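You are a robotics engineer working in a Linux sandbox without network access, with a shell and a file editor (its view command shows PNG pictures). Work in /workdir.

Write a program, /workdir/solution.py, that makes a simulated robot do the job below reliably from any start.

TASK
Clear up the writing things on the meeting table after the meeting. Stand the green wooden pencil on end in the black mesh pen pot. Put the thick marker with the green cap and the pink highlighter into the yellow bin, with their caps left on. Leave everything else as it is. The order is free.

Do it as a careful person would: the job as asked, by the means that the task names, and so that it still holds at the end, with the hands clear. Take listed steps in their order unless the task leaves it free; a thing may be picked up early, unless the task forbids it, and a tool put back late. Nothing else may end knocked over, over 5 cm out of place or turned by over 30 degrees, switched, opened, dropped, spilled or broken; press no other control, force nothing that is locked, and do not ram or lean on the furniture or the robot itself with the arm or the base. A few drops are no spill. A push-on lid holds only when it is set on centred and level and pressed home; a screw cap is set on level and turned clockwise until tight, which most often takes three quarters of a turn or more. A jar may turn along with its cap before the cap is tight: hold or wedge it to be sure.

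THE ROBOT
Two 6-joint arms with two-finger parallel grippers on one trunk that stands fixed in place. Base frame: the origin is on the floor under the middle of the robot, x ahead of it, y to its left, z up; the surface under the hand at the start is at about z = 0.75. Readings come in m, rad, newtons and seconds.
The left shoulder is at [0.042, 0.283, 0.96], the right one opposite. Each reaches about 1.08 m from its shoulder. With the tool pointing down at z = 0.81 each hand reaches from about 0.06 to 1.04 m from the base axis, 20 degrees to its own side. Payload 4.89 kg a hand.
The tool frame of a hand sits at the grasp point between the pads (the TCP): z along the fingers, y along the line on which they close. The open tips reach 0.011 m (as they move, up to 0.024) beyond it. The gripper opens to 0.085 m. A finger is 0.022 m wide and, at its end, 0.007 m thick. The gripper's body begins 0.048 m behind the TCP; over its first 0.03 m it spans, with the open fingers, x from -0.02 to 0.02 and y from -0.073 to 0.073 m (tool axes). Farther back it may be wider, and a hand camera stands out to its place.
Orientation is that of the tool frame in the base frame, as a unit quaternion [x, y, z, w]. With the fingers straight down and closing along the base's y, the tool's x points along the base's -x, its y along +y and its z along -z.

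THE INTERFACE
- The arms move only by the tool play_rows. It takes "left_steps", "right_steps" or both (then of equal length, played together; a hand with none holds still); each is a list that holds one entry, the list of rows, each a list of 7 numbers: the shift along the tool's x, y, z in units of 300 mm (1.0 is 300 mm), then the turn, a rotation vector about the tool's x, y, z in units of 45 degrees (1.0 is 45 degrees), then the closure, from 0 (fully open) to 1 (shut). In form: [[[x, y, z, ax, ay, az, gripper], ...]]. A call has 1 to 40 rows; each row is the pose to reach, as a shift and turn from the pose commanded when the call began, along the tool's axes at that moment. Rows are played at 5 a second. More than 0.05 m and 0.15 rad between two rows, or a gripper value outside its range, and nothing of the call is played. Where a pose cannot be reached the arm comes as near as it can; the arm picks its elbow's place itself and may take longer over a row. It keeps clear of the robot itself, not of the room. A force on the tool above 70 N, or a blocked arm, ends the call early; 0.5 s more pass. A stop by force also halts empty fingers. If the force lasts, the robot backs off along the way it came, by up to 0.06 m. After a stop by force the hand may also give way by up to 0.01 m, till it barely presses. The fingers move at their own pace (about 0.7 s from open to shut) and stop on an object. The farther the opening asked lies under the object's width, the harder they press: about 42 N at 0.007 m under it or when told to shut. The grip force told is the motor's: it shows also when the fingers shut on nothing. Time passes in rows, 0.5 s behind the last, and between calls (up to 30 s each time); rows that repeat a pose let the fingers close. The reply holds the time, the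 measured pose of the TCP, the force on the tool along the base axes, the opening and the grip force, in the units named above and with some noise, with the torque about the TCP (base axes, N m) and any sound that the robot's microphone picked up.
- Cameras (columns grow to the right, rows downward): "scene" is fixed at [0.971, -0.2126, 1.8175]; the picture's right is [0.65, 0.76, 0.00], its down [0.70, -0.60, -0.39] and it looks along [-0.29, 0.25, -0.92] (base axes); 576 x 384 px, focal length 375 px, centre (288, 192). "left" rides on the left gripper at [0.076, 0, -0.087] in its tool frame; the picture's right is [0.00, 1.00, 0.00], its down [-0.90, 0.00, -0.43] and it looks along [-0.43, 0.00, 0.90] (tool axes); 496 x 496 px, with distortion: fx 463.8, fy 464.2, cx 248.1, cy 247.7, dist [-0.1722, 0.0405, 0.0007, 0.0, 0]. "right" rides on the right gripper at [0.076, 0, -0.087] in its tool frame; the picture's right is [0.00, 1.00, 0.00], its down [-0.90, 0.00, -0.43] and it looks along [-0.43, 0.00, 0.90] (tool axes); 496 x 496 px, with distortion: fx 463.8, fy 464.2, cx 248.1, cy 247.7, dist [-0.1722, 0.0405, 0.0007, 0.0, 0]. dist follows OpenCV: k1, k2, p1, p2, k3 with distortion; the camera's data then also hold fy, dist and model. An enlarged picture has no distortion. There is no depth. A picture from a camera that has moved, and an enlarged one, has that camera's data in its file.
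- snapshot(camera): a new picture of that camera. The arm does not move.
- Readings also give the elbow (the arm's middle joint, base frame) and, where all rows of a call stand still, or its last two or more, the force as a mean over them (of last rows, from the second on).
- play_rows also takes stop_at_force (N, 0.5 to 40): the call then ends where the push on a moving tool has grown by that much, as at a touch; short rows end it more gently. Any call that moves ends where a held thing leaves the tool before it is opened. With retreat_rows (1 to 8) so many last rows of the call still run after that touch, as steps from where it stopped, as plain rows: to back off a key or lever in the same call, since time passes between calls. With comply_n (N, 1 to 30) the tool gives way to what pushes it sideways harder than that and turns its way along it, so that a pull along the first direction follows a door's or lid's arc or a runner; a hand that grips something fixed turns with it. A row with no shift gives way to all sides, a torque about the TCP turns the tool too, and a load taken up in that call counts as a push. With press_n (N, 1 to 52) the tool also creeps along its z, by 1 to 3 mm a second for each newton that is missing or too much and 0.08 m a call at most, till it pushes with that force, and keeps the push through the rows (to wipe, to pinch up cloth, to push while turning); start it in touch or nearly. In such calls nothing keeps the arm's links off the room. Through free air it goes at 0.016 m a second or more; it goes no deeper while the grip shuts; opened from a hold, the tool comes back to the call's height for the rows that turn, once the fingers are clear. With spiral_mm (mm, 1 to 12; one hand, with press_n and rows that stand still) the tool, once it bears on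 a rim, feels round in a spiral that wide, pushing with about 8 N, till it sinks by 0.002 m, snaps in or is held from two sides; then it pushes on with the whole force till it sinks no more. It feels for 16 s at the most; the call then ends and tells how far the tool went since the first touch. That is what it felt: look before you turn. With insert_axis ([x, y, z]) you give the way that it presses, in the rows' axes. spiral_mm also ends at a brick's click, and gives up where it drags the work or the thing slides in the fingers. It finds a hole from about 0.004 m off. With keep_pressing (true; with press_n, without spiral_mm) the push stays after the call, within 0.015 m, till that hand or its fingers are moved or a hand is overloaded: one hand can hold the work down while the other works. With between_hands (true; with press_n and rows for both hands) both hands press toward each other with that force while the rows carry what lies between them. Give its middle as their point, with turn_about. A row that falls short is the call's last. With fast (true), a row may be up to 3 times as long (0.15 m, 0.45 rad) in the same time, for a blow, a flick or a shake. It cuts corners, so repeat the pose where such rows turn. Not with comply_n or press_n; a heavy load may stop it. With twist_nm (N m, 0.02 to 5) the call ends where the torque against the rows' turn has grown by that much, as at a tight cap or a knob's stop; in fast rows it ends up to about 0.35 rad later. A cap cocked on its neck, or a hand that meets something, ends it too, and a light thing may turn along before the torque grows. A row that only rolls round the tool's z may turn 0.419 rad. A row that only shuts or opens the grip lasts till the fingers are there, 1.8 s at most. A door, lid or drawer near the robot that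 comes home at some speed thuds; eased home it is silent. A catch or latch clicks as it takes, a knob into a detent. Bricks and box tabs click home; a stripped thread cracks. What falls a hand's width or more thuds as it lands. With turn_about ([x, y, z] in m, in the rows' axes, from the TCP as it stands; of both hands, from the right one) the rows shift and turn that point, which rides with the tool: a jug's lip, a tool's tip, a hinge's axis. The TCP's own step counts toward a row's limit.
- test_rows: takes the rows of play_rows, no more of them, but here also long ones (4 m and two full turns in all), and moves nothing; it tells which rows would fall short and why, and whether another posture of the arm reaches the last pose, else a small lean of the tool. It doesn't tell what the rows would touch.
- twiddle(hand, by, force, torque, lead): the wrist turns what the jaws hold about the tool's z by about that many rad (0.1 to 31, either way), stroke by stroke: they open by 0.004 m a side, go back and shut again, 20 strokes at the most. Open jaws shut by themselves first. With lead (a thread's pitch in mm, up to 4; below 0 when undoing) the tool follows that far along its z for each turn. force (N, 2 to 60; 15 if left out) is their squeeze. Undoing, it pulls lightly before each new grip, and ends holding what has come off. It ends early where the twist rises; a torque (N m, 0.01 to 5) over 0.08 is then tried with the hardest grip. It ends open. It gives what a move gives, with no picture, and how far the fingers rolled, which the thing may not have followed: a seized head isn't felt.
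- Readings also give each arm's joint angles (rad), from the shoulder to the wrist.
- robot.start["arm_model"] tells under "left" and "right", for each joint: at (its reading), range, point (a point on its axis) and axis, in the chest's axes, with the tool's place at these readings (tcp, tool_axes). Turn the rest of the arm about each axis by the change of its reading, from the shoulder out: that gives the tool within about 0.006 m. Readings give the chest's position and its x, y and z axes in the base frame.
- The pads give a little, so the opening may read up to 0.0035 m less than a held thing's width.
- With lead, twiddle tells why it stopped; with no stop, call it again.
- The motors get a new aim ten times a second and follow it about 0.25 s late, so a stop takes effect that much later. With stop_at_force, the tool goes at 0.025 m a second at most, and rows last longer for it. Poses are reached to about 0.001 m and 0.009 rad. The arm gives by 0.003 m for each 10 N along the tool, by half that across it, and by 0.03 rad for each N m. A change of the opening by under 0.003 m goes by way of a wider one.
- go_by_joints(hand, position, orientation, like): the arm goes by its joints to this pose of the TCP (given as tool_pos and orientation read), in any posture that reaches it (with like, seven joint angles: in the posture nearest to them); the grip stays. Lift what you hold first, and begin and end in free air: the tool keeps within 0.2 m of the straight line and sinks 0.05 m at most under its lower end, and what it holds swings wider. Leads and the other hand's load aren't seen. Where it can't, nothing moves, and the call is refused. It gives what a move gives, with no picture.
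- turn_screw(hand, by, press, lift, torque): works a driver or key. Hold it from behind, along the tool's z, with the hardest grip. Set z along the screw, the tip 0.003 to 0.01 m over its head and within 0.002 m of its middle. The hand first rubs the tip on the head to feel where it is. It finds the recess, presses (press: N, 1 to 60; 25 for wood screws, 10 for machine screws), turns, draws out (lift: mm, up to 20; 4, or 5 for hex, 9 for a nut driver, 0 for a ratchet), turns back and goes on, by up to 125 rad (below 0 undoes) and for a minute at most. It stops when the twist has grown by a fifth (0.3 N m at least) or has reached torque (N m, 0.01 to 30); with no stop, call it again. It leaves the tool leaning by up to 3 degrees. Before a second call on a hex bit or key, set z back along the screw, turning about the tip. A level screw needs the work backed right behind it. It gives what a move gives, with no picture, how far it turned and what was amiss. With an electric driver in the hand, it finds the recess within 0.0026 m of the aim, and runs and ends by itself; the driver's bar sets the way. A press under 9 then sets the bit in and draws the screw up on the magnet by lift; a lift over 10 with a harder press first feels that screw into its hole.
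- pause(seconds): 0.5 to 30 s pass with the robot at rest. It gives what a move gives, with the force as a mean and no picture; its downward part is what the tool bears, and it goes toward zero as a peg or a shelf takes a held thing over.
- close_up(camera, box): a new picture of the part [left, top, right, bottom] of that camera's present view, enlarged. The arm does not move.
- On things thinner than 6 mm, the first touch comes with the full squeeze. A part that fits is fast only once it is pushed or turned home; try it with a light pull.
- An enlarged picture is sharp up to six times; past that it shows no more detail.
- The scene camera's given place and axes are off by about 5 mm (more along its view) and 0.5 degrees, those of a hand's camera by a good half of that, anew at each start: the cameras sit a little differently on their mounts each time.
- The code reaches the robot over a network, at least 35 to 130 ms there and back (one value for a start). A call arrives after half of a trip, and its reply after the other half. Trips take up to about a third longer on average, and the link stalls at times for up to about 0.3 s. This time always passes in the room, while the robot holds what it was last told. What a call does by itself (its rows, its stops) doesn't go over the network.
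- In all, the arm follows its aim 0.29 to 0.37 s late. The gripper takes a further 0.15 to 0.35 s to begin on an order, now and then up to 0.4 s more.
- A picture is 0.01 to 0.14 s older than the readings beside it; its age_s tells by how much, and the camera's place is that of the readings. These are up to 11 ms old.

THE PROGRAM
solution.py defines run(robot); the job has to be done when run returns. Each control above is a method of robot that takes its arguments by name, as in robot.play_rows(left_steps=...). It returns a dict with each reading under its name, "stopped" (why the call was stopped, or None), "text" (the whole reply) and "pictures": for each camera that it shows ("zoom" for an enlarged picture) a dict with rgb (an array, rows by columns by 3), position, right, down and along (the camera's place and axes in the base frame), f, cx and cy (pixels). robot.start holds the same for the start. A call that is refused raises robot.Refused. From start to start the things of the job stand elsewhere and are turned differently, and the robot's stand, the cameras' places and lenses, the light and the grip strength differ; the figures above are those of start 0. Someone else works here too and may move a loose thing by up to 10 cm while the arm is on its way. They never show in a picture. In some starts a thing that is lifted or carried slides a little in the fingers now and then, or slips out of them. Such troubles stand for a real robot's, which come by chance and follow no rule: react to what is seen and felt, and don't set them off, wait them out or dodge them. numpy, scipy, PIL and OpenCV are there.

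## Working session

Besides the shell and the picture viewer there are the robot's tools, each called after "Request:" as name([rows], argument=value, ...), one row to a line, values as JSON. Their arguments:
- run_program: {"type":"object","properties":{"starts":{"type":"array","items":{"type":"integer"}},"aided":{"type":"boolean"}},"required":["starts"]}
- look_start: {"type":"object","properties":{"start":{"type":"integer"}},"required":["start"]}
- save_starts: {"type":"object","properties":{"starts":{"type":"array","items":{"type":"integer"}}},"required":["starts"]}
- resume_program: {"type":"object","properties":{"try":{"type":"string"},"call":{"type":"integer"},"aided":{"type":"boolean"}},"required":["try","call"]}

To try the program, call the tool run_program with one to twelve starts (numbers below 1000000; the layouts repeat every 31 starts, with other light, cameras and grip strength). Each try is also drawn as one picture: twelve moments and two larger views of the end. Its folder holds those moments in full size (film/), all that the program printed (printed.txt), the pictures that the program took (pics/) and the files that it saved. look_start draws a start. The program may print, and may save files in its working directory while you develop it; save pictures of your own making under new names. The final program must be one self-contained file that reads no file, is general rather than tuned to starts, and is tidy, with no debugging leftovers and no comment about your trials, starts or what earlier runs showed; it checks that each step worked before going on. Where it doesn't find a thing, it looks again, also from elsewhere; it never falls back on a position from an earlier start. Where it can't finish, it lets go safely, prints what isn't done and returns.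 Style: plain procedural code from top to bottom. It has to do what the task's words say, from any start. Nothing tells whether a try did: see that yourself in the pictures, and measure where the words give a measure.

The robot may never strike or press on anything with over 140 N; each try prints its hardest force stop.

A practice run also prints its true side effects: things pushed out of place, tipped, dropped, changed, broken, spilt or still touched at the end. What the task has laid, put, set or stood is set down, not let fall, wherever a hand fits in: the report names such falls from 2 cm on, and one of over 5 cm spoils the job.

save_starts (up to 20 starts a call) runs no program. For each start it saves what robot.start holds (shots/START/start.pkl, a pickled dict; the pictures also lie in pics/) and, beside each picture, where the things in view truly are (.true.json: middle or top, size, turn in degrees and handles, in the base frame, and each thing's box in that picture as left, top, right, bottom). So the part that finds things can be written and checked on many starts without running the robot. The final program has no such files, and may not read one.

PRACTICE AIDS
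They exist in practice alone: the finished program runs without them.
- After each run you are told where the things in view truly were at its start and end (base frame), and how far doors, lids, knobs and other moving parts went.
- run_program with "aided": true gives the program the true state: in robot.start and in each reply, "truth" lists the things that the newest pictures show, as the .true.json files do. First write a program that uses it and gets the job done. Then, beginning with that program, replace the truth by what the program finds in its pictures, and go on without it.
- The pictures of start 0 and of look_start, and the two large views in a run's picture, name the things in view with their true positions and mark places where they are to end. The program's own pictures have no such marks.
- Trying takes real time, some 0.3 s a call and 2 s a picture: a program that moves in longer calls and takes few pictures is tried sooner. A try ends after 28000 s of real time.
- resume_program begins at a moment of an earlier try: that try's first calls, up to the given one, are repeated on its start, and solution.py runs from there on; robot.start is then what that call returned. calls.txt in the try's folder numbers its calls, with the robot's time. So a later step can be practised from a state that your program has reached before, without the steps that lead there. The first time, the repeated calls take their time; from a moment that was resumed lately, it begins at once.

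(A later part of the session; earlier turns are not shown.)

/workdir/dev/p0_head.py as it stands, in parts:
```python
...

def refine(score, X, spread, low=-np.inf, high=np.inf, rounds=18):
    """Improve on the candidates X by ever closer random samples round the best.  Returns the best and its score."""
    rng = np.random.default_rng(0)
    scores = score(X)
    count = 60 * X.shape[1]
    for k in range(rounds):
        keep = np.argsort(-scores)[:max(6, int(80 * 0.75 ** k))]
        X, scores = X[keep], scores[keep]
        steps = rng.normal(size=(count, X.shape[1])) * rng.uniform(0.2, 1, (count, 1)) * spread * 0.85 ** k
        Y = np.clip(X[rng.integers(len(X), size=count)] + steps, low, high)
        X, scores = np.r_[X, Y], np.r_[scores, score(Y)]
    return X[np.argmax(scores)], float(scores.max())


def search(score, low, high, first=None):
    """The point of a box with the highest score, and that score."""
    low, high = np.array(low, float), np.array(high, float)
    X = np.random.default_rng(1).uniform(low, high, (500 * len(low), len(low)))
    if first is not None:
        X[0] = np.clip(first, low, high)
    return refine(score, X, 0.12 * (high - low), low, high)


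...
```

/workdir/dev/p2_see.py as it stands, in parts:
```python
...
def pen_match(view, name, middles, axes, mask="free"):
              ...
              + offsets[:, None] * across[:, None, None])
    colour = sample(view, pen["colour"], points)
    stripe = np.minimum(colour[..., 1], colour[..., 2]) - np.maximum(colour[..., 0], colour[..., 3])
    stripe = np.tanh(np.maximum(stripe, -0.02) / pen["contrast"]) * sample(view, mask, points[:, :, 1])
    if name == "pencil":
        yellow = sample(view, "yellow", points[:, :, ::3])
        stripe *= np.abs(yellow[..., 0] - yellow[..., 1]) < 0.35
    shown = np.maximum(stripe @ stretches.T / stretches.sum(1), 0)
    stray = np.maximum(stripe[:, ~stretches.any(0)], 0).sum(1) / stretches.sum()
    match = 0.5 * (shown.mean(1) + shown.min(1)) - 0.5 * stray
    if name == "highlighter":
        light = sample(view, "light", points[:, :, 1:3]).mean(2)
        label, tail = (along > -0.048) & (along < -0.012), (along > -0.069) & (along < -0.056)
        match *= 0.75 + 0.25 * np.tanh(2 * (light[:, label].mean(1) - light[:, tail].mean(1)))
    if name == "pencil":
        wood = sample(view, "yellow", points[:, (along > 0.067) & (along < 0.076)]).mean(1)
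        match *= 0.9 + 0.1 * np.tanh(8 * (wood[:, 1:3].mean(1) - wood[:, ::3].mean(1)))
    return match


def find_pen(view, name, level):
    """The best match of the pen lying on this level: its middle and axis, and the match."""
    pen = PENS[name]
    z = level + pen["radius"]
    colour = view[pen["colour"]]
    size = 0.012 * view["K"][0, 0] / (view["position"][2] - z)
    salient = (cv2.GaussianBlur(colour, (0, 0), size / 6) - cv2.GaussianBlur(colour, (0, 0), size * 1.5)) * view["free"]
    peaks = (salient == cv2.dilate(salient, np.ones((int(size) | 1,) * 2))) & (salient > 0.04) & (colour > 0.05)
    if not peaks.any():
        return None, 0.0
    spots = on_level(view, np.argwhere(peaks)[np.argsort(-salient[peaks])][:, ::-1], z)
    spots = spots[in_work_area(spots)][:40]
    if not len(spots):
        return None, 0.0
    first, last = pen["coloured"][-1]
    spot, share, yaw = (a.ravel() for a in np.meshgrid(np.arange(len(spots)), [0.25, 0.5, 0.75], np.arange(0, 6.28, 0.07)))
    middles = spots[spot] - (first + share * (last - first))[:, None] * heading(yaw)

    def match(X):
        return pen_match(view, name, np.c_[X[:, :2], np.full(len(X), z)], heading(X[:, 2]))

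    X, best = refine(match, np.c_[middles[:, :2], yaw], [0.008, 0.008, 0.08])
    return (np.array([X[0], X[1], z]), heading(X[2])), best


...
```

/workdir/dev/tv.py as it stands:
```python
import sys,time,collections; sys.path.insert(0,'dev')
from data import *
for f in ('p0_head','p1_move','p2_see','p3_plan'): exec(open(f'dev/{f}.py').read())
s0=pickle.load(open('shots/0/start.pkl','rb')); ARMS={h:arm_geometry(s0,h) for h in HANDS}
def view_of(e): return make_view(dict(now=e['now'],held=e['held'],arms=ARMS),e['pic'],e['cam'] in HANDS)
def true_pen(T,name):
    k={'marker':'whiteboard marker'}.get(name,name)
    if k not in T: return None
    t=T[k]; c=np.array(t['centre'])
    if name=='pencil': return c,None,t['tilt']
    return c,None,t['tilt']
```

```bash
cd /workdir; python3 - <<'E'
p='dev/p0_head.py'; s=open(p).read()
a=s.index('def refine'); b=s.index('def search')
s=s[:a]+'''def refine(score, X, spread, low=-np.inf, high=np.inf, rounds=20):
    """Improve the best few distinct candidates of X by ever closer random steps.  Returns the best and its score."""
    rng = np.random.default_rng(0)
    scores = score(X)
    left, keep = scores.astype(float), []
    while len(keep) < 24 and np.isfinite(left.max()):
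        keep.append(np.argmax(left))
        left[np.linalg.norm((X - X[keep[-1]]) / np.maximum(spread, 1e-9), axis=1) < 2.5] = -np.inf
    X, scores = X[keep], scores[keep]
    for k in range(rounds):
        shape = (len(X), 70 * X.shape[1] // len(X) + 8, X.shape[1])
        steps = rng.normal(size=shape) * rng.uniform(0.1, 1, (*shape[:2], 1)) * spread * 0.87 ** k
        steps[:, 0] = 0
        tries = np.clip(X[:, None] + steps, low, high)
        merits = score(tries.reshape(-1, shape[2])).reshape(shape[:2])
        keep = np.argsort(-merits.max(1))[:max(2, int(24 * 0.82 ** k))]
        X, scores = tries[keep, merits[keep].argmax(1)], merits[keep].max(1)
    return X[0], float(scores[0])


'''+s[b:]
open(p,'w').write(s)
p='dev/p2_see.py'; s=open(p).read()
s=s.replace('''    size = 0.012 * view["K"][0, 0] / (view["position"][2] - z)
    salient = (cv2.GaussianBlur(colour, (0, 0), size / 6) - cv2.GaussianBlur(colour, (0, 0), size * 1.5)) * view["free"]
    peaks = (salient == cv2.dilate(salient, np.ones((int(size) | 1,) * 2))) & (salient > 0.04) & (colour > 0.05)''','''    size = pen["radius"] * view["K"][0, 0] / (view["position"][2] - z)
    colour = np.maximum(colour, -0.1)
    salient = (cv2.GaussianBlur(colour, (0, 0), 0.7 * size) - cv2.GaussianBlur(colour, (0, 0), 3 * size)) * view["free"]
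    peaks = (salient == cv2.dilate(salient, np.ones((int(2 * size) | 1,) * 2))) & (salient > 0.025) & (colour > 0.03)''')
s=s.replace('''    stray = np.maximum(stripe[:, ~stretches.any(0)], 0).sum(1) / stretches.sum()
''','''    plain = ~stretches.any(0) * np.where(np.abs(along) > pen["length"] / 2, 1.0, 0.4)
    stray = np.maximum(stripe, 0) @ plain / stretches.sum()
''')
s=s.replace("match *= 0.9 + 0.1 * np.tanh(8 *","match *= 0.85 + 0.15 * np.tanh(8 *")
open(p,'w').write(s)
E
python3 dev/tv_pen.py
```

```text
59.49797821044922
('highlighter', 'hand') right 37 match pct [0.01 0.35 0.76 0.87 0.93] err [ 5.4  8.9 19.3] wrong 55
      0.92 0.072 ('runs/006_start8', 'hover highlighter', 'right')
      0.81 0.079 ('shots/8', 'start', 'left')
      0.77 0.266 ('runs/006_start12', 'view bin', 'left')
   hover [(0.91, 4.2, -63), (0.93, 3.7, -61), (0.93, 3.1, -62), (0.87, 6.8, -62), (0.85, 1.7, -62), (0.93, 5.2, -62), (0.92, 3.3, -62), (0.92, 72.4, 118), (0.89, 7.0, -62)]
('highlighter', 'scene') right 10 match pct [0.82 0.82 0.84 0.86 0.88] err [ 6.9 12.9 16.5] wrong 0
('highlighter', 'zoom') right 13 match pct [0.55 0.66 0.84 0.85 0.91] err [ 8.2 15.2 18.4] wrong 11
      0.88 0.028 ('runs/006_start3', 'zoom table', 'zoom')
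      0.75 0.073 ('runs/006_start8', 'zoom table', 'zoom')
      0.75 0.295 ('runs/006_start8', 'zoom table', 'zoom')
('marker', 'hand') right 47 match pct [0.16 0.54 0.66 0.73 0.81] err [ 5.2  7.9 10.4] wrong 45
      0.19 0.119 ('runs/006_start8', 'view bin', 'left')
      0.19 0.08 ('runs/006_start7', 'hover highlighter', 'left')
      0.19 0.11 ('runs/004_start0', 'view bin', 'left')
   hover [(0.67, 1.7, -66), (0.7, 2.0, -64), (0.71, 2.5, -64), (0.68, 7.4, -64), (0.63, 8.2, -64), (0.63, 7.4, -64), (0.65, 5.5, -64), (0.65, 3.0, -64), (0.57, 5.7, -65)]
('marker', 'scene') right 10 match pct [0.51 0.53 0.6  0.64 0.7 ] err [ 9.2 12.5 17.7] wrong 0
('marker', 'zoom') right 17 match pct [0.15 0.19 0.54 0.71 0.81] err [ 6.9 11.3 15.3] wrong 7
      0.32 0.029 ('runs/006_start7', 'zoom table', 'zoom')
      0.2 0.083 ('runs/006_start10', 'zoom table', 'zoom')
      0.2 0.093 ('runs/006_start3', 'zoom table', 'zoom')
('pencil', 'hand') right 49 match pct [0.13 0.39 0.69 0.77 0.92] err [ 4.4  8.6 18. ] wrong 43
      0.66 0.047 ('runs/004_start0', 'view pot', 'left')
      0.31 0.368 ('runs/006_start8', 'hover marker', 'left')
      0.31 0.398 ('runs/006_start9', 'hover marker', 'left')
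   hover [(0.75, 4.6, 110), (0.85, 3.8, 110), (0.79, 2.9, 110), (0.64, 8.5, 110), (0.7, 3.0, 110), (0.82, 5.2, 110), (0.75, 0.5, 110), (0.81, 0.5, 110), (0.81, 0.8, 110)]
('pencil', 'scene') right 10 match pct [0.57 0.59 0.62 0.65 0.73] err [ 8.3 12.  13.6] wrong 0
('pencil', 'zoom') right 17 match pct [0.2  0.28 0.63 0.69 0.8 ] err [ 6.8 17.9 18.2] wrong 7
      0.62 0.02 ('runs/006_start12', 'zoom table', 'zoom')
      0.6 0.025 ('runs/006_start12', 'zoom table', 'zoom')
      0.46 0.244 ('runs/006_start8', 'zoom table', 'zoom')
```

```bash
cd /workdir && ls -la . dev runs shots | head -120 && cat dev/p0_head.py
```

```text
.:
total 56
drwxr-xr-x  7 agent agent  4096 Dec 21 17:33 .
drwxr-xr-x 22 root  root   4096 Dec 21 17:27 ..
drwxr-xr-x  2 agent agent  4096 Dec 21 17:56 dev
drwxr-xr-x  2 agent agent  4096 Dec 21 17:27 pics
drwxr-xr-x 21 agent agent  4096 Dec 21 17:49 runs
drwxr-xr-x 22 agent agent  4096 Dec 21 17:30 shots
-rw-r--r--  1 agent agent 27473 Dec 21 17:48 solution.py
drwxr-xr-x  3 agent agent  4096 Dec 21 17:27 start0

dev:
total 5104
drwxr-xr-x 2 agent agent    4096 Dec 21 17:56 .
drwxr-xr-x 7 agent agent    4096 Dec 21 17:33 ..
-rw-r--r-- 1 agent agent   45371 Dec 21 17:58 R.pkl
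-rw-r--r-- 1 agent agent    6269 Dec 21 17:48 aided1.py
-rw-r--r-- 1 agent agent    1638 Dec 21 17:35 b.py
-rw-r--r-- 1 agent agent     738 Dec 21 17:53 data.py
-rw-r--r-- 1 agent agent    1085 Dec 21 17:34 g.py
-rw-r--r-- 1 agent agent    1584 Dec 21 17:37 kin.py
-rw-r--r-- 1 agent agent     935 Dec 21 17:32 lib0.py
-rw-r--r-- 1 agent agent 1861085 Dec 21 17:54 m1.png
-rw-r--r-- 1 agent agent 3200186 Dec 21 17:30 m2.png
-rw-r--r-- 1 agent agent     723 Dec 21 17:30 mont.py
-rw-r--r-- 1 agent agent    9948 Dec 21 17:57 p0_head.py
-rw-r--r-- 1 agent agent    4415 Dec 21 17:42 p1_move.py
-rw-r--r-- 1 agent agent   11197 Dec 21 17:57 p2_see.py
-rw-r--r-- 1 agent agent    8121 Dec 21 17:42 p3_plan.py
-rw-r--r-- 1 agent agent    3586 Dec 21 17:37 plan1.py
-rw-r--r-- 1 agent agent    1022 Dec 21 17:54 potv.py
-rw-r--r-- 1 agent agent    1012 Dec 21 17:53 prof.py
-rw-r--r-- 1 agent agent     425 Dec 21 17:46 showlog.py
-rw-r--r-- 1 agent agent    1065 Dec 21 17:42 t1.py
-rw-r--r-- 1 agent agent     569 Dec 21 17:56 tv.py
-rw-r--r-- 1 agent agent    1320 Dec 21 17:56 tv_pen.py

runs:
total 84
drwxr-xr-x 21 agent agent 4096 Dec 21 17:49 .
drwxr-xr-x  7 agent agent 4096 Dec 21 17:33 ..
drwxr-xr-x  4 agent agent 4096 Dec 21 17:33 002_start0
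drwxr-xr-x  4 agent agent 4096 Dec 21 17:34 003_start0
drwxr-xr-x  4 agent agent 4096 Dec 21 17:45 004_start0
drwxr-xr-x  4 agent agent 4096 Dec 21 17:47 005_start1
drwxr-xr-x  4 agent agent 4096 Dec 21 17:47 005_start2
drwxr-xr-x  4 agent agent 4096 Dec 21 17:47 005_start3
drwxr-xr-x  4 agent agent 4096 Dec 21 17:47 005_start4
drwxr-xr-x  4 agent agent 4096 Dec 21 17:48 005_start5
drwxr-xr-x  4 agent agent 4096 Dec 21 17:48 005_start6
drwxr-xr-x  4 agent agent 4096 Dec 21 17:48 005_start7
drwxr-xr-x  4 agent agent 4096 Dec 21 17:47 005_start8
drwxr-xr-x  4 agent agent 4096 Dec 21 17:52 006_start10
drwxr-xr-x  4 agent agent 4096 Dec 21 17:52 006_start11
drwxr-xr-x  4 agent agent 4096 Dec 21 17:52 006_start12
drwxr-xr-x  4 agent agent 4096 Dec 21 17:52 006_start3
drwxr-xr-x  4 agent agent 4096 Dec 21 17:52 006_start5
drwxr-xr-x  4 agent agent 4096 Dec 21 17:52 006_start7
drwxr-xr-x  4 agent agent 4096 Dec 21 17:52 006_start8
drwxr-xr-x  4 agent agent 4096 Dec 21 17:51 006_start9

shots:
total 88
drwxr-xr-x 22 agent agent 4096 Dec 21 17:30 .
drwxr-xr-x  7 agent agent 4096 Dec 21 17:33 ..
drwxr-xr-x  3 agent agent 4096 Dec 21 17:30 0
drwxr-xr-x  3 agent agent 4096 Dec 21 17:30 1
drwxr-xr-x  3 agent agent 4096 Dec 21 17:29 10
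drwxr-xr-x  3 agent agent 4096 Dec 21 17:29 11
drwxr-xr-x  3 agent agent 4096 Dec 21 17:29 12
drwxr-xr-x  3 agent agent 4096 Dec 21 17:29 13
drwxr-xr-x  3 agent agent 4096 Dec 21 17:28 14
drwxr-xr-x  3 agent agent 4096 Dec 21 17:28 15
drwxr-xr-x  3 agent agent 4096 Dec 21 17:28 16
drwxr-xr-x  3 agent agent 4096 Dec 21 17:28 17
drwxr-xr-x  3 agent agent 4096 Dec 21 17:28 18
drwxr-xr-x  3 agent agent 4096 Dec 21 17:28 19
drwxr-xr-x  3 agent agent 4096 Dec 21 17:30 2
drwxr-xr-x  3 agent agent 4096 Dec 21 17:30 3
drwxr-xr-x  3 agent agent 4096 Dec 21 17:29 4
drwxr-xr-x  3 agent agent 4096 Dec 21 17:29 5
drwxr-xr-x  3 agent agent 4096 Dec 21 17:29 6
drwxr-xr-x  3 agent agent 4096 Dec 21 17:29 7
drwxr-xr-x  3 agent agent 4096 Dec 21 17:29 8
drwxr-xr-x  3 agent agent 4096 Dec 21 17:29 9
"""Clear up the writing things: both markers into the yellow bin, the pencil into the pen pot.

The things are found in the pictures by their colours and shapes.  Each grasp is planned
together with the pose that sets the pen down, against simple models of the hand, the bin
and the pot.  Every step is checked by sight or by feel, and done again if it failed.
"""
import cv2
import numpy as np
from scipy.optimize import least_squares
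from scipy.spatial.transform import Rotation

UP = np.array([0.0, 0.0, 1.0])
HANDS = ("left", "right")
FULL_OPENING = 0.085
TABLE_GUESS = 0.75

# Length and radius of each pen.  From its middle toward its cap or point: where it may be gripped,
# and the stretches that show its colour.
PENS = {
    "marker": dict(length=0.143, radius=0.0085, grip=(-0.045, 0.010), colour="green", contrast=0.35,
                   coloured=[(-0.0715, -0.0535), (0.0295, 0.0715)]),
    "highlighter": dict(length=0.143, radius=0.0085, grip=(-0.045, 0.010), colour="pink", contrast=0.3,
                        coloured=[(-0.0085, 0.0715)]),
    "pencil": dict(length=0.172, radius=0.0037, grip=(0.035, 0.050), colour="green", contrast=0.2,
                   coloured=[(-0.086, 0.066)]),
}
POT_RADIUS, POT_HEIGHT, POT_FLOOR = 0.040, 0.098, 0.004
BIN_FLOOR = 0.005
# The bin's outline, as (x, half width, z) from the middle of its foot, x toward its low front.
BIN_CORNERS = np.array([[x, side * y, z] for side in (-1, 1) for x, y, z in (
    (-0.103, 0.075, 0.0), (0.085, 0.075, 0.0), (0.113, 0.075, 0.033), (0.119, 0.079, 0.057),
    (0.087, 0.080, 0.104), (-0.100, 0.080, 0.104), (-0.119, 0.078, 0.110), (-0.119, 0.078, 0.098))])
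WORK_AREA = np.array([[0.45, -0.75], [1.2, 0.6]])


# ---------------------------------------------------------------- geometry

def dot(a, b):
    return (a * b).sum(-1)


def unit(v):
    return v / np.maximum(np.linalg.norm(v, axis=-1, keepdims=True), 1e-9)


def heading(angle):
    """The level unit vector at this angle from the base's x."""
    return np.stack([np.cos(angle), np.sin(angle), np.zeros_like(angle)], -1)


def turns(axes, *angles):
    """Rotation matrices for turns about the named moving axes."""
    return Rotation.from_euler(axes, np.stack(np.broadcast_arrays(*angles), -1)).as_matrix()


def apply(R, v):
    return (R @ v[..., None])[..., 0]


def angle_between(Ra, Rb):
    return float(Rotation.from_matrix(Ra.T @ Rb).magnitude())


def refine(score, X, spread, low=-np.inf, high=np.inf, rounds=20):
    """Improve the best few distinct candidates of X by ever closer random steps.  Returns the best and its score."""
    rng = np.random.default_rng(0)
    scores = score(X)
    left, keep = scores.astype(float), []
    while len(keep) < 24 and np.isfinite(left.max()):
        keep.append(np.argmax(left))
        left[np.linalg.norm((X - X[keep[-1]]) / np.maximum(spread, 1e-9), axis=1) < 2.5] = -np.inf
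    X, scores = X[keep], scores[keep]
    for k in range(rounds):
        shape = (len(X), 70 * X.shape[1] // len(X) + 8, X.shape[1])
        steps = rng.normal(size=shape) * rng.uniform(0.1, 1, (*shape[:2], 1)) * spread * 0.87 ** k
        steps[:, 0] = 0
        tries = np.clip(X[:, None] + steps, low, high)
        merits = score(tries.reshape(-1, shape[2])).reshape(shape[:2])
        keep = np.argsort(-merits.max(1))[:max(2, int(24 * 0.82 ** k))]
        X, scores = tries[keep, merits[keep].argmax(1)], merits[keep].max(1)
    return X[0], float(scores[0])


def search(score, low, high, first=None):
    """The point of a box with the highest score, and that score."""
    low, high = np.array(low, float), np.array(high, float)
    X = np.random.default_rng(1).uniform(low, high, (500 * len(low), len(low)))
    if first is not None:
        X[0] = np.clip(first, low, high)
    return refine(score, X, 0.12 * (high - low), low, high)


# ---------------------------------------------------------------- the arms and hands

def arm_geometry(start, hand):
    """Base point and link lengths of one arm."""
    model = start["arm_model"][hand]
    point, axis = np.array(model["point"]), np.array(model["axis"])
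    flat = point - np.outer(point @ axis[1], axis[1])
    return dict(base=point[0] + start["chest position"], side=np.sign(point[0][1]),
                span=np.linalg.norm(flat[3] - flat[1]) + np.linalg.norm(flat[4] - flat[3]),
                link=abs((point[6] - point[5]) @ axis[5]), offset=abs((point[6] - point[0]) @ axis[1]),
                tool=abs((np.array(model["tcp"]) - point[5]) @ axis[6]), roll_limit=model["range"][6][1])


def wrist_of(arm, p, z):
    """For a TCP at p pointing along z: the wrist's middle, the normal of the arm's plane and the wrist link."""
    wrist = p - arm["tool"] * z
    d = wrist - arm["base"]
    swing = np.arcsin(np.clip(arm["offset"] / np.hypot(d[..., 0], d[..., 1]), -1, 1))
    normal = heading(np.arctan2(d[..., 1], d[..., 0]) + arm["side"] * swing + np.pi / 2)
    return wrist, normal, unit(np.cross(z, normal))


def roll_of(arm, p, R):
    """The last joint's angle at a pose, up to its sign."""
    link = wrist_of(arm, p, R[..., 2])[2]
    return np.arctan2(dot(link, R[..., 1]), -dot(link, R[..., 0]))


def orientation_with_roll(arm, p, z, roll):
    link = wrist_of(arm, p, z)[2]
    x = -link * np.cos(roll)[..., None] - np.cross(z, link) * np.sin(roll)[..., None]
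    return np.stack([x, np.cross(z, x), z], -1)


def out_of_reach(arm, p, R):
    """By about how many metres a pose lies outside what the arm does with ease; 0 within."""
    wrist, normal, link = wrist_of(arm, p, R[..., 2])
    d = wrist - arm["link"] * link - arm["base"]
    stretch = np.sqrt(np.maximum(dot(d, d) - dot(d, normal) ** 2, 0))
    return (np.maximum(stretch - (arm["span"] - 0.006), 0) + np.maximum(0.3 - stretch, 0)
            + 0.1 * np.maximum(np.abs(roll_of(arm, p, R)) - (arm["roll_limit"] - 0.12), 0)
            + 0.1 * np.maximum(np.abs(dot(R[..., 2], normal)) - 0.75, 0)
            + 0.1 * np.maximum(R[..., 2, 2] + 0.35, 0))


def tip_reach(opening):
    """How far the finger tips stand out beyond the TCP."""
    return 0.024 - 0.057 + np.sqrt(0.057 ** 2 - (opening / 2 - 0.006) ** 2)


def ball_chain(a, b, radius):
    count = int(np.ceil(np.linalg.norm(np.subtract(b, a)) / (1.3 * radius))) + 1
    return np.c_[np.linspace(a, b, count), np.full(count, radius)]


def hand_balls(opening):
    """Balls (x, y, z, radius; tool frame) that fill the fingers, the gripper's body and its camera."""
    half, back = 500 * opening, 1000 * (tip_reach(opening) - 0.024)
    chains = [([0, 0, -35 + 2 * back], [0, 0, -90], 21), ([0, 0, -125], [0, 0, -205], 41),
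              ([-40, 0, -98], [-40, 0, -110], 19), ([81, 0, -101], [45, 0, -122], 19)]
    for side in (-1, 1):
        chains.append(([0, side * 25, -85], [0, side * 50, -78 + back], 15))
        for x in (-5, 5):
            chains.append(([x, side * (half + 6), 18 + back], [x, side * (half + 6), -20 + back], 6.5))
            chains.append(([x, side * (half + 19), -27 + back], [x, side * (56 + half / 6), -70 + 1.5 * back], 8))
    return np.vstack([ball_chain(*chain) for chain in chains]) / 1000


def body_balls(arm, p, R, opening):
    """Middles and radii of the balls of hand and wrist at a pose, or at many poses."""
    balls = hand_balls(opening)
    wrist, normal, link = wrist_of(arm, p, R[..., 2])
    joint = wrist - arm["link"] * link
    joints = np.stack([wrist, joint, joint + arm["side"] * 0.11 * normal], -2)
    middles = p[..., None, :] + balls[:, :3] @ np.swapaxes(R, -1, -2)
    return np.concatenate([middles, joints], -2), np.r_[balls[:, 3], 0.06, 0.06, 0.06]


# ---------------------------------------------------------------- the things on the table

def in_bin_frame(world, points):
    """Points in the bin's frame: from the middle of its foot, x toward its low front."""
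    x, y, yaw = world["bin"]
    return (points - [x, y, world["table"]]) @ turns("ZYX", yaw, 0, 0)


def bin_distance(world, points):
    """Distance from the bin's walls."""
    local = in_bin_frame(world, points).astype(np.float32)
    x, y, z = local[..., 0], np.abs(local[..., 1]), local[..., 2]
    outside = np.maximum.reduce([y - 0.081, np.abs(x) - 0.119, z - 0.11, 0.827 * (x - 0.119) + 0.563 * (z - 0.059)])
    hollow = np.maximum.reduce([y - 0.071, -0.096 - x, x - 0.108, 0.76 * (x - 0.083) - 0.65 * (z - BIN_FLOOR)])
    return np.maximum(outside, -hollow)


def pot_distance(world, points):
    d = points - [*world["pot"], world["table"]]
    return np.maximum(np.hypot(d[..., 0], d[..., 1]) - POT_RADIUS - 0.002, d[..., 2] - POT_HEIGHT)


def pen_distance(world, name, points):
    middle, axis = world[name]
    half = PENS[name]["length"] / 2 - PENS[name]["radius"]
    d = points - middle
    along = d @ axis
    beside = np.maximum(dot(d, d) - along ** 2, 0)
    return np.sqrt(beside + np.maximum(np.abs(along) - half, 0) ** 2) - PENS[name]["radius"]


def clearance(world, middles, radii, skip=()):
    """The least gap between these balls and the known things.  A pen may be passed more closely."""
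    gaps = [np.full(middles.shape[:-1], 1.0)]
    for name in ("bin", "pot", *PENS):
        if name in skip or world[name] is None:
            continue
        if name == "bin":
            gaps.append(bin_distance(world, middles))
        elif name == "pot":
            gaps.append(pot_distance(world, middles))
        else:
            gaps.append(pen_distance(world, name, middles) + 0.008)
    return (np.minimum.reduce(gaps) - radii).min(-1)


def pen_balls(name, middle, axis):
    pen = PENS[name]
    along = np.linspace(-1, 1, 11) * (pen["length"] / 2 - pen["radius"])
    return middle[..., None, :] + along[:, None] * axis[..., None, :], np.full(11, pen["radius"])


def lies_in_bin(world, name):
    if world[name] is None or world["bin"] is None:
        return False
    x, y, z = in_bin_frame(world, world[name][0])
    return abs(x) < 0.1 and abs(y) < 0.07 and z < 0.06
```

```bash
cd /workdir && cat dev/p1_move.py dev/p2_see.py
```

```text
# ---------------------------------------------------------------- moving

def pose_of(world, hand):
    now = world["now"]
    return np.array(now[hand + "_tool_pos"]), Rotation.from_quat(now[hand + "_orientation"]).as_matrix()


def opening_of(world, hand):
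    return world["now"][hand + "_opening"]


def play(world, hand, positions, orientations, **options):
    """Lead the hand through these poses, a row each.  False if a call was stopped on the way."""
    closure = 1 - world["opening"][hand] / FULL_OPENING
    done = 0
    while done < len(positions):
        p, R = pose_of(world, hand)
        shifts = (positions[done:done + 40] - p) @ R / 0.3
        spins = Rotation.from_matrix(R.T @ orientations[done:done + 40]).as_rotvec() / (np.pi / 4)
        rows = np.c_[shifts, spins, np.full(len(shifts), closure)]
        rows = rows[:max(1, int(np.cumprod(np.linalg.norm(spins, axis=1) < 2.6).sum()))]
        world["now"] = world["robot"].play_rows(**{hand + "_steps": [rows.tolist()]}, **options)
        done += len(rows)
        reached, turned = pose_of(world, hand)
        if (world["now"]["stopped"] or np.linalg.norm(reached - positions[done - 1]) > 0.012
                or angle_between(turned, orientations[done - 1]) > 0.04):
            return False
    return True


def move_straight(world, hand, p, R=None, step=0.03, **options):
    p0, R0 = pose_of(world, hand)
    spin = np.zeros(3) if R is None else Rotation.from_matrix(R0.T @ R).as_rotvec()
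    count = int(max(np.linalg.norm(p - p0) / step, np.linalg.norm(spin) / 0.08)) + 1
    share = np.arange(1, count + 1)[:, None] / count
    return play(world, hand, p0 + share * (p - p0), R0 @ Rotation.from_rotvec(share * spin).as_matrix(), **options)


def move_gently(world, hand, p, R=None, step=0.005):
    """A slow straight move that ends at a touch.  Returns how far short of p it ended."""
    move_straight(world, hand, p, R, step=step, stop_at_force=4)
    return float(np.linalg.norm(pose_of(world, hand)[0] - p))


def set_opening(world, hand, opening):
    world["opening"][hand] = opening
    p, R = pose_of(world, hand)
    play(world, hand, np.array([p] * 4), np.array([R] * 4))


def room_along(world, hand, p, R):
    """The least gap that the hand and what it holds keep from the table and the things, for each pose."""
    middles, radii = body_balls(world["arms"][hand], p, R, max(world["opening"][hand], 0.02))
    held = world["held"][hand]
    if held:
        pen, pen_radii = pen_balls(held["name"], p + apply(R, held["middle"]), apply(R, held["axis"]))
        middles, radii = np.concatenate([middles, pen], -2), np.r_[radii, pen_radii]
    return np.minimum(clearance(world, middles, radii), (middles[..., 2] - radii).min(-1) - world["table"])


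def travel(world, hand, p, R):
    """Go through free air to a pose, in an arc as high as needed, with the last joint within its range."""
    arm = world["arms"][hand]
    p0, R0 = pose_of(world, hand)
    roll0, roll1 = roll_of(arm, p0, R0), roll_of(arm, p, R)
    share = (1 - np.cos(np.linspace(0, np.pi, 400))) / 2
    z = unit(R0[:, 2] + share[:, None] * (R[:, 2] - R0[:, 2]))
    best = None
    for rise in (0.0, 0.04, 0.08, 0.13, 0.2):
        path = p0 + share[:, None] * (p - p0) + rise * np.sin(np.pi * share)[:, None] * UP
        turned = orientation_with_roll(arm, path, z, roll0 + share * (roll1 - roll0))
        room = room_along(world, hand, path[::8], turned[::8])
        wanted = min(0.03, room[0] - 0.002, room[-1] - 0.002)
        merit = min(room.min(), wanted) - out_of_reach(arm, path, turned).max()
        if best is None or merit > best[0] + 1e-4:
            best = merit, path, turned
    _, path, turned = best
    spins = Rotation.from_matrix(np.swapaxes(turned[:-1], 1, 2) @ turned[1:]).magnitude()
    pace = max(np.linalg.norm(np.diff(path, axis=0), axis=1).max() / 0.042, spins.max() / 0.11)
    picks = np.linspace(0, 399, int(399 * pace) + 2).round().astype(int)[1:]
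    return play(world, hand, path[picks], turned[picks])


def park(world, hand):
    """Take an empty hand up and aside, out of the other's way and out of the scene camera's view."""
    arm = world["arms"][hand]
    spot = arm["base"] + [0.45, 0.0, 0.2]
    if np.linalg.norm(pose_of(world, hand)[0] - spot) > 0.02:
        world["opening"][hand] = FULL_OPENING
        travel(world, hand, spot, orientation_with_roll(arm, spot, -UP, np.array(0.0)))


# ---------------------------------------------------------------- pictures

def project(view, points):
    """The pixels at which points show in a picture, and their depths."""
    local = (points - view["position"]).astype(np.float32) @ view["axes"].astype(np.float32)
    depth = np.maximum(local[..., 2], 1e-3)
    x, y = np.clip(local[..., 0] / depth, -3, 3), np.clip(local[..., 1] / depth, -3, 3)
    k1, k2, p1, p2, k3 = view["dist"].tolist()
    r2 = x * x + y * y
    scale = 1 + r2 * (k1 + r2 * (k2 + r2 * k3)) + 2 * (p1 * y + p2 * x)
    (fx, _, cx), (_, fy, cy) = view["K"][:2].tolist()
    return fx * (x * scale + p2 * r2) + cx, fy * (y * scale + p1 * r2) + cy, depth


def sight_lines(view, pixels):
    """For each pixel, where its line of sight is at a depth of 1, in the camera's axes."""
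    return cv2.undistortPoints(pixels.astype(float).reshape(-1, 1, 2), view["K"], view["dist"])[:, 0]


def on_level(view, pixels, z):
    rays = np.c_[sight_lines(view, pixels), np.ones(len(pixels))] @ view["axes"].T
    return view["position"] + rays * ((z - view["position"][2]) / np.minimum(rays[:, 2:], -0.05))


def in_work_area(points):
    return ((points[:, :2] > WORK_AREA[0]) & (points[:, :2] < WORK_AREA[1])).all(1)


def sample(view, channel, points):
    """A channel's values where these points show; 0 outside the picture."""
    u, v, _ = project(view, points.reshape(len(points), -1, 3))
    values = [cv2.remap(view[channel], u[i:i + 30000], v[i:i + 30000], cv2.INTER_LINEAR) for i in range(0, len(u), 30000)]
    return np.concatenate(values).reshape(points.shape[:-1])


def free_of(view, middles, radii):
    """1 in the pixels that these balls don't hide."""
    mask = np.ones(view["light"].shape, np.float32)
    for u, v, depth, radius in zip(*project(view, middles), radii):
        if depth > 1.5 * radius and max(abs(u), abs(v)) < 5000:
            cv2.circle(mask, (round(u), round(v)), round(view["K"][0, 0] * radius / depth), 0, -1)
    return mask


def make_view(world, picture, on_hand):
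    """A picture prepared for the search: its camera, its colour channels, and where the robot hides things."""
    r, g, b = cv2.split(cv2.GaussianBlur(picture["rgb"].astype(np.float32), (0, 0), 0.8))
    view = dict(position=np.array(picture["position"]), dist=np.array(picture.get("dist", np.zeros(5)), float),
                axes=np.array([picture["right"], picture["down"], picture["along"]]).T, on_hand=on_hand,
                K=np.array([[picture["f"], 0, picture["cx"]], [0, picture.get("fy", picture["f"]), picture["cy"]], [0, 0, 1]]),
                light=np.log(r + g + b + 15), green=(g - np.maximum(r, b)) / (g + 10),
                pink=(np.minimum(r, 1.6 * b) - g) / (r + 15), yellow=(np.minimum(r, g) - b) / (np.maximum(r, g) + 15))
    spare = 0.002 if on_hand else 0.012
    body, pens = [], [np.zeros((0, 4))]
    for hand in HANDS:
        p, R = pose_of(world, hand)
        middles, radii = body_balls(world["arms"][hand], p, R, max(opening_of(world, hand), 0.004))
        body += [np.c_[middles, radii], ball_chain(middles[-1], world["now"][hand + "_elbow"], 0.06)]
        held = world["held"][hand]
        if held:
            reach = R @ held["axis"] * PENS[held["name"]]["length"] / 2
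            middle = p + R @ held["middle"]
            pens.append(ball_chain(middle - reach, middle + reach, PENS[held["name"]]["radius"] + 0.001))
    body, pens = np.vstack(body), np.vstack(pens)
    view["past robot"] = free_of(view, body[:, :3], body[:, 3] + spare)
    view["free"] = view["past robot"] * free_of(view, pens[:, :3], pens[:, 3] + spare)
    return view


# ---------------------------------------------------------------- finding things

def pen_match(view, name, middles, axes, mask="free"):
    """How well a picture shows the pen at each of these poses: near 1 if wholly and plainly, near 0 if not at all.

    The pen's coloured stretches must show as a stripe of its width, and the stripe must end where they end.
    """
    pen = PENS[name]
    along = np.arange(-pen["length"] / 2 - 0.01, pen["length"] / 2 + 0.012, 0.004)
    stretches = np.array([(along > a) & (along < b) for a, b in pen["coloured"]])
    sight = middles - view["position"]
    across = unit(np.cross(axes, sight))
    flank = pen["radius"] + max(0.003, 2.2 * np.linalg.norm(sight, axis=1).mean() / view["K"][0, 0])
    offsets = np.array([-flank, -0.55 * pen["radius"], 0.55 * pen["radius"], flank])
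    points = (middles[:, None, None] + along[:, None, None] * axes[:, None, None]
              + offsets[:, None] * across[:, None, None])
    colour = sample(view, pen["colour"], points)
    stripe = np.minimum(colour[..., 1], colour[..., 2]) - np.maximum(colour[..., 0], colour[..., 3])
    stripe = np.tanh(np.maximum(stripe, -0.02) / pen["contrast"]) * sample(view, mask, points[:, :, 1])
    if name == "pencil":
        yellow = sample(view, "yellow", points[:, :, ::3])
        stripe *= np.abs(yellow[..., 0] - yellow[..., 1]) < 0.35
    shown = np.maximum(stripe @ stretches.T / stretches.sum(1), 0)
    plain = ~stretches.any(0) * np.where(np.abs(along) > pen["length"] / 2, 1.0, 0.4)
    stray = np.maximum(stripe, 0) @ plain / stretches.sum()
    match = 0.5 * (shown.mean(1) + shown.min(1)) - 0.5 * stray
    if name == "highlighter":
        light = sample(view, "light", points[:, :, 1:3]).mean(2)
        label, tail = (along > -0.048) & (along < -0.012), (along > -0.069) & (along < -0.056)
        match *= 0.75 + 0.25 * np.tanh(2 * (light[:, label].mean(1) - light[:, tail].mean(1)))
    if name == "pencil":
        wood = sample(view, "yellow", points[:, (along > 0.067) & (along < 0.076)]).mean(1)
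        match *= 0.85 + 0.15 * np.tanh(8 * (wood[:, 1:3].mean(1) - wood[:, ::3].mean(1)))
    return match


def find_pen(view, name, level):
    """The best match of the pen lying on this level: its middle and axis, and the match."""
    pen = PENS[name]
    z = level + pen["radius"]
    colour = view[pen["colour"]]
    size = pen["radius"] * view["K"][0, 0] / (view["position"][2] - z)
    colour = np.maximum(colour, -0.1)
    salient = (cv2.GaussianBlur(colour, (0, 0), 0.7 * size) - cv2.GaussianBlur(colour, (0, 0), 3 * size)) * view["free"]
    peaks = (salient == cv2.dilate(salient, np.ones((int(2 * size) | 1,) * 2))) & (salient > 0.025) & (colour > 0.03)
    if not peaks.any():
        return None, 0.0
    spots = on_level(view, np.argwhere(peaks)[np.argsort(-salient[peaks])][:, ::-1], z)
    spots = spots[in_work_area(spots)][:40]
    if not len(spots):
        return None, 0.0
    first, last = pen["coloured"][-1]
    spot, share, yaw = (a.ravel() for a in np.meshgrid(np.arange(len(spots)), [0.25, 0.5, 0.75], np.arange(0, 6.28, 0.07)))
    middles = spots[spot] - (first + share * (last - first))[:, None] * heading(yaw)

    def match(X):
        return pen_match(view, name, np.c_[X[:, :2], np.full(len(X), z)], heading(X[:, 2]))

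    X, best = refine(match, np.c_[middles[:, :2], yaw], [0.008, 0.008, 0.08])
    return (np.array([X[0], X[1], z]), heading(X[2])), best


def pot_match(view, spots, table):
    """How plainly the dark rings of the pot's rim and foot show for each of these spots, and what share is in view."""
    ring = heading(np.arange(28) * 2 * np.pi / 28)
    pixel = (view["position"][2] - table) / view["K"][0, 0]
    radii = POT_RADIUS - 0.0015 + np.array([0, max(0.004, 2.5 * pixel)])
    shape = np.concatenate([ring[:, None] * radii[:, None] + z * UP for z in (POT_HEIGHT - 0.002, POT_FLOOR)])
    points = np.c_[spots, np.full(len(spots), table)][:, None, None] + shape
    light, free = sample(view, "light", points), sample(view, "free", points).min(2)
    return (np.tanh((light[..., 1] - light[..., 0]) / 0.25) * free).mean(1), free.mean(1)


def find_pot(view, table, near=None, reach=0.0):
    """The best match of the pot, anywhere or near a spot: its place, the match, and the share in view."""
    low, high = WORK_AREA if near is None else (near - reach, near + reach)
    grid = np.mgrid[low[0]:high[0]:0.005, low[1]:high[1]:0.005].reshape(2, -1).T
    if near is None:
        grid = grid[sample(view, "free", np.c_[grid, np.full(len(grid), table)][:, None])[:, 0] > 0.5]
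    if not len(grid):
        return None, 0.0, 0.0
    spot, best = refine(lambda X: pot_match(view, X, table)[0], grid, [0.004, 0.004], low, high, rounds=10)
    return spot, best, float(pot_match(view, spot[None], table)[1][0])


def bin_outline(view, table):
    """Sight lines to the edge of the largest yellow patch on the table, where nothing hides it, and the patch's middle."""
    mask = cv2.morphologyEx((view["yellow"] > 0.45).astype(np.uint8), cv2.MORPH_OPEN, np.ones((3, 3)))
    patches = [c[:, 0] for c in cv2.findContours(mask, cv2.RETR_EXTERNAL, cv2.CHAIN_APPROX_NONE)[0] if len(c) > 40]
    flats = [on_level(view, patch, table + 0.06) for patch in patches]
    areas = [cv2.contourArea(flat[:, :2].astype(np.float32)) * in_work_area(flat).any() for flat in flats]
    if max(areas, default=0) < 0.003:
        return None
    middle = flats[np.argmax(areas)].mean(0)
    pixels = np.vstack([patch for patch, flat, area in zip(patches, flats, areas)
                        if area > 0.001 and np.linalg.norm(flat.mean(0) - middle) < 0.2])
    clear = cv2.erode(view["free"], np.ones((7, 7)), borderValue=0)
    pixels = pixels[clear[pixels[:, 1], pixels[:, 0]] > 0]
    return (sight_lines(view, pixels[::1 + len(pixels) // 250]), middle) if len(pixels) > 40 else None


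def bin_misfit(view, edge, pose, table):
    """How far, in metres, each edge point lies outside the outline that the bin has at this pose."""
    corners = BIN_CORNERS @ turns("ZYX", pose[2], 0, 0).T + [pose[0], pose[1], table]
    local = (corners - view["position"]) @ view["axes"]
    flat = local[:, :2] / np.maximum(local[:, 2:], 0.02)
    hull = flat[cv2.convexHull(flat.astype(np.float32), returnPoints=False)[:, 0]]
    sides = unit(np.roll(hull, -1, 0) - hull)
    normals = np.c_[sides[:, 1], -sides[:, 0]]
    return (edge @ normals.T - dot(hull, normals)).max(1) * local[:, 2].mean()


def find_bin(views, table, known=None):
    """The bin's pose that fits its outline in the pictures best, and the share of the outline that fits.

    With a known pose, only poses near it are tried, and what the pictures leave open stays as it was.
    """
    outlines = [(view, *outline) for view in views if (outline := bin_outline(view, table))]
    if not outlines:
        return None, 0.0

    def misfit(pose):
        parts = [bin_misfit(view, edge, pose, table) / (0.002 if view["on_hand"] else 0.008) for view, edge, _ in outlines]
        return np.concatenate(parts + ([] if known is None else [(pose - known) / [0.004, 0.004, 0.04]]))

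    guesses = [known] if known is not None else [[*outlines[0][2][:2], yaw] for yaw in np.arange(8) * np.pi / 4]
    fits = [least_squares(misfit, guess, loss="soft_l1", x_scale=[0.01, 0.01, 0.1], max_nfev=40) for guess in guesses]
    fits = [least_squares(misfit, fit.x, loss="cauchy", x_scale=[0.01, 0.01, 0.1], max_nfev=20) for fit in fits]
    best = min(fits, key=lambda fit: fit.cost)
    return best.x, float(np.mean(np.abs(best.fun) < 2))
```

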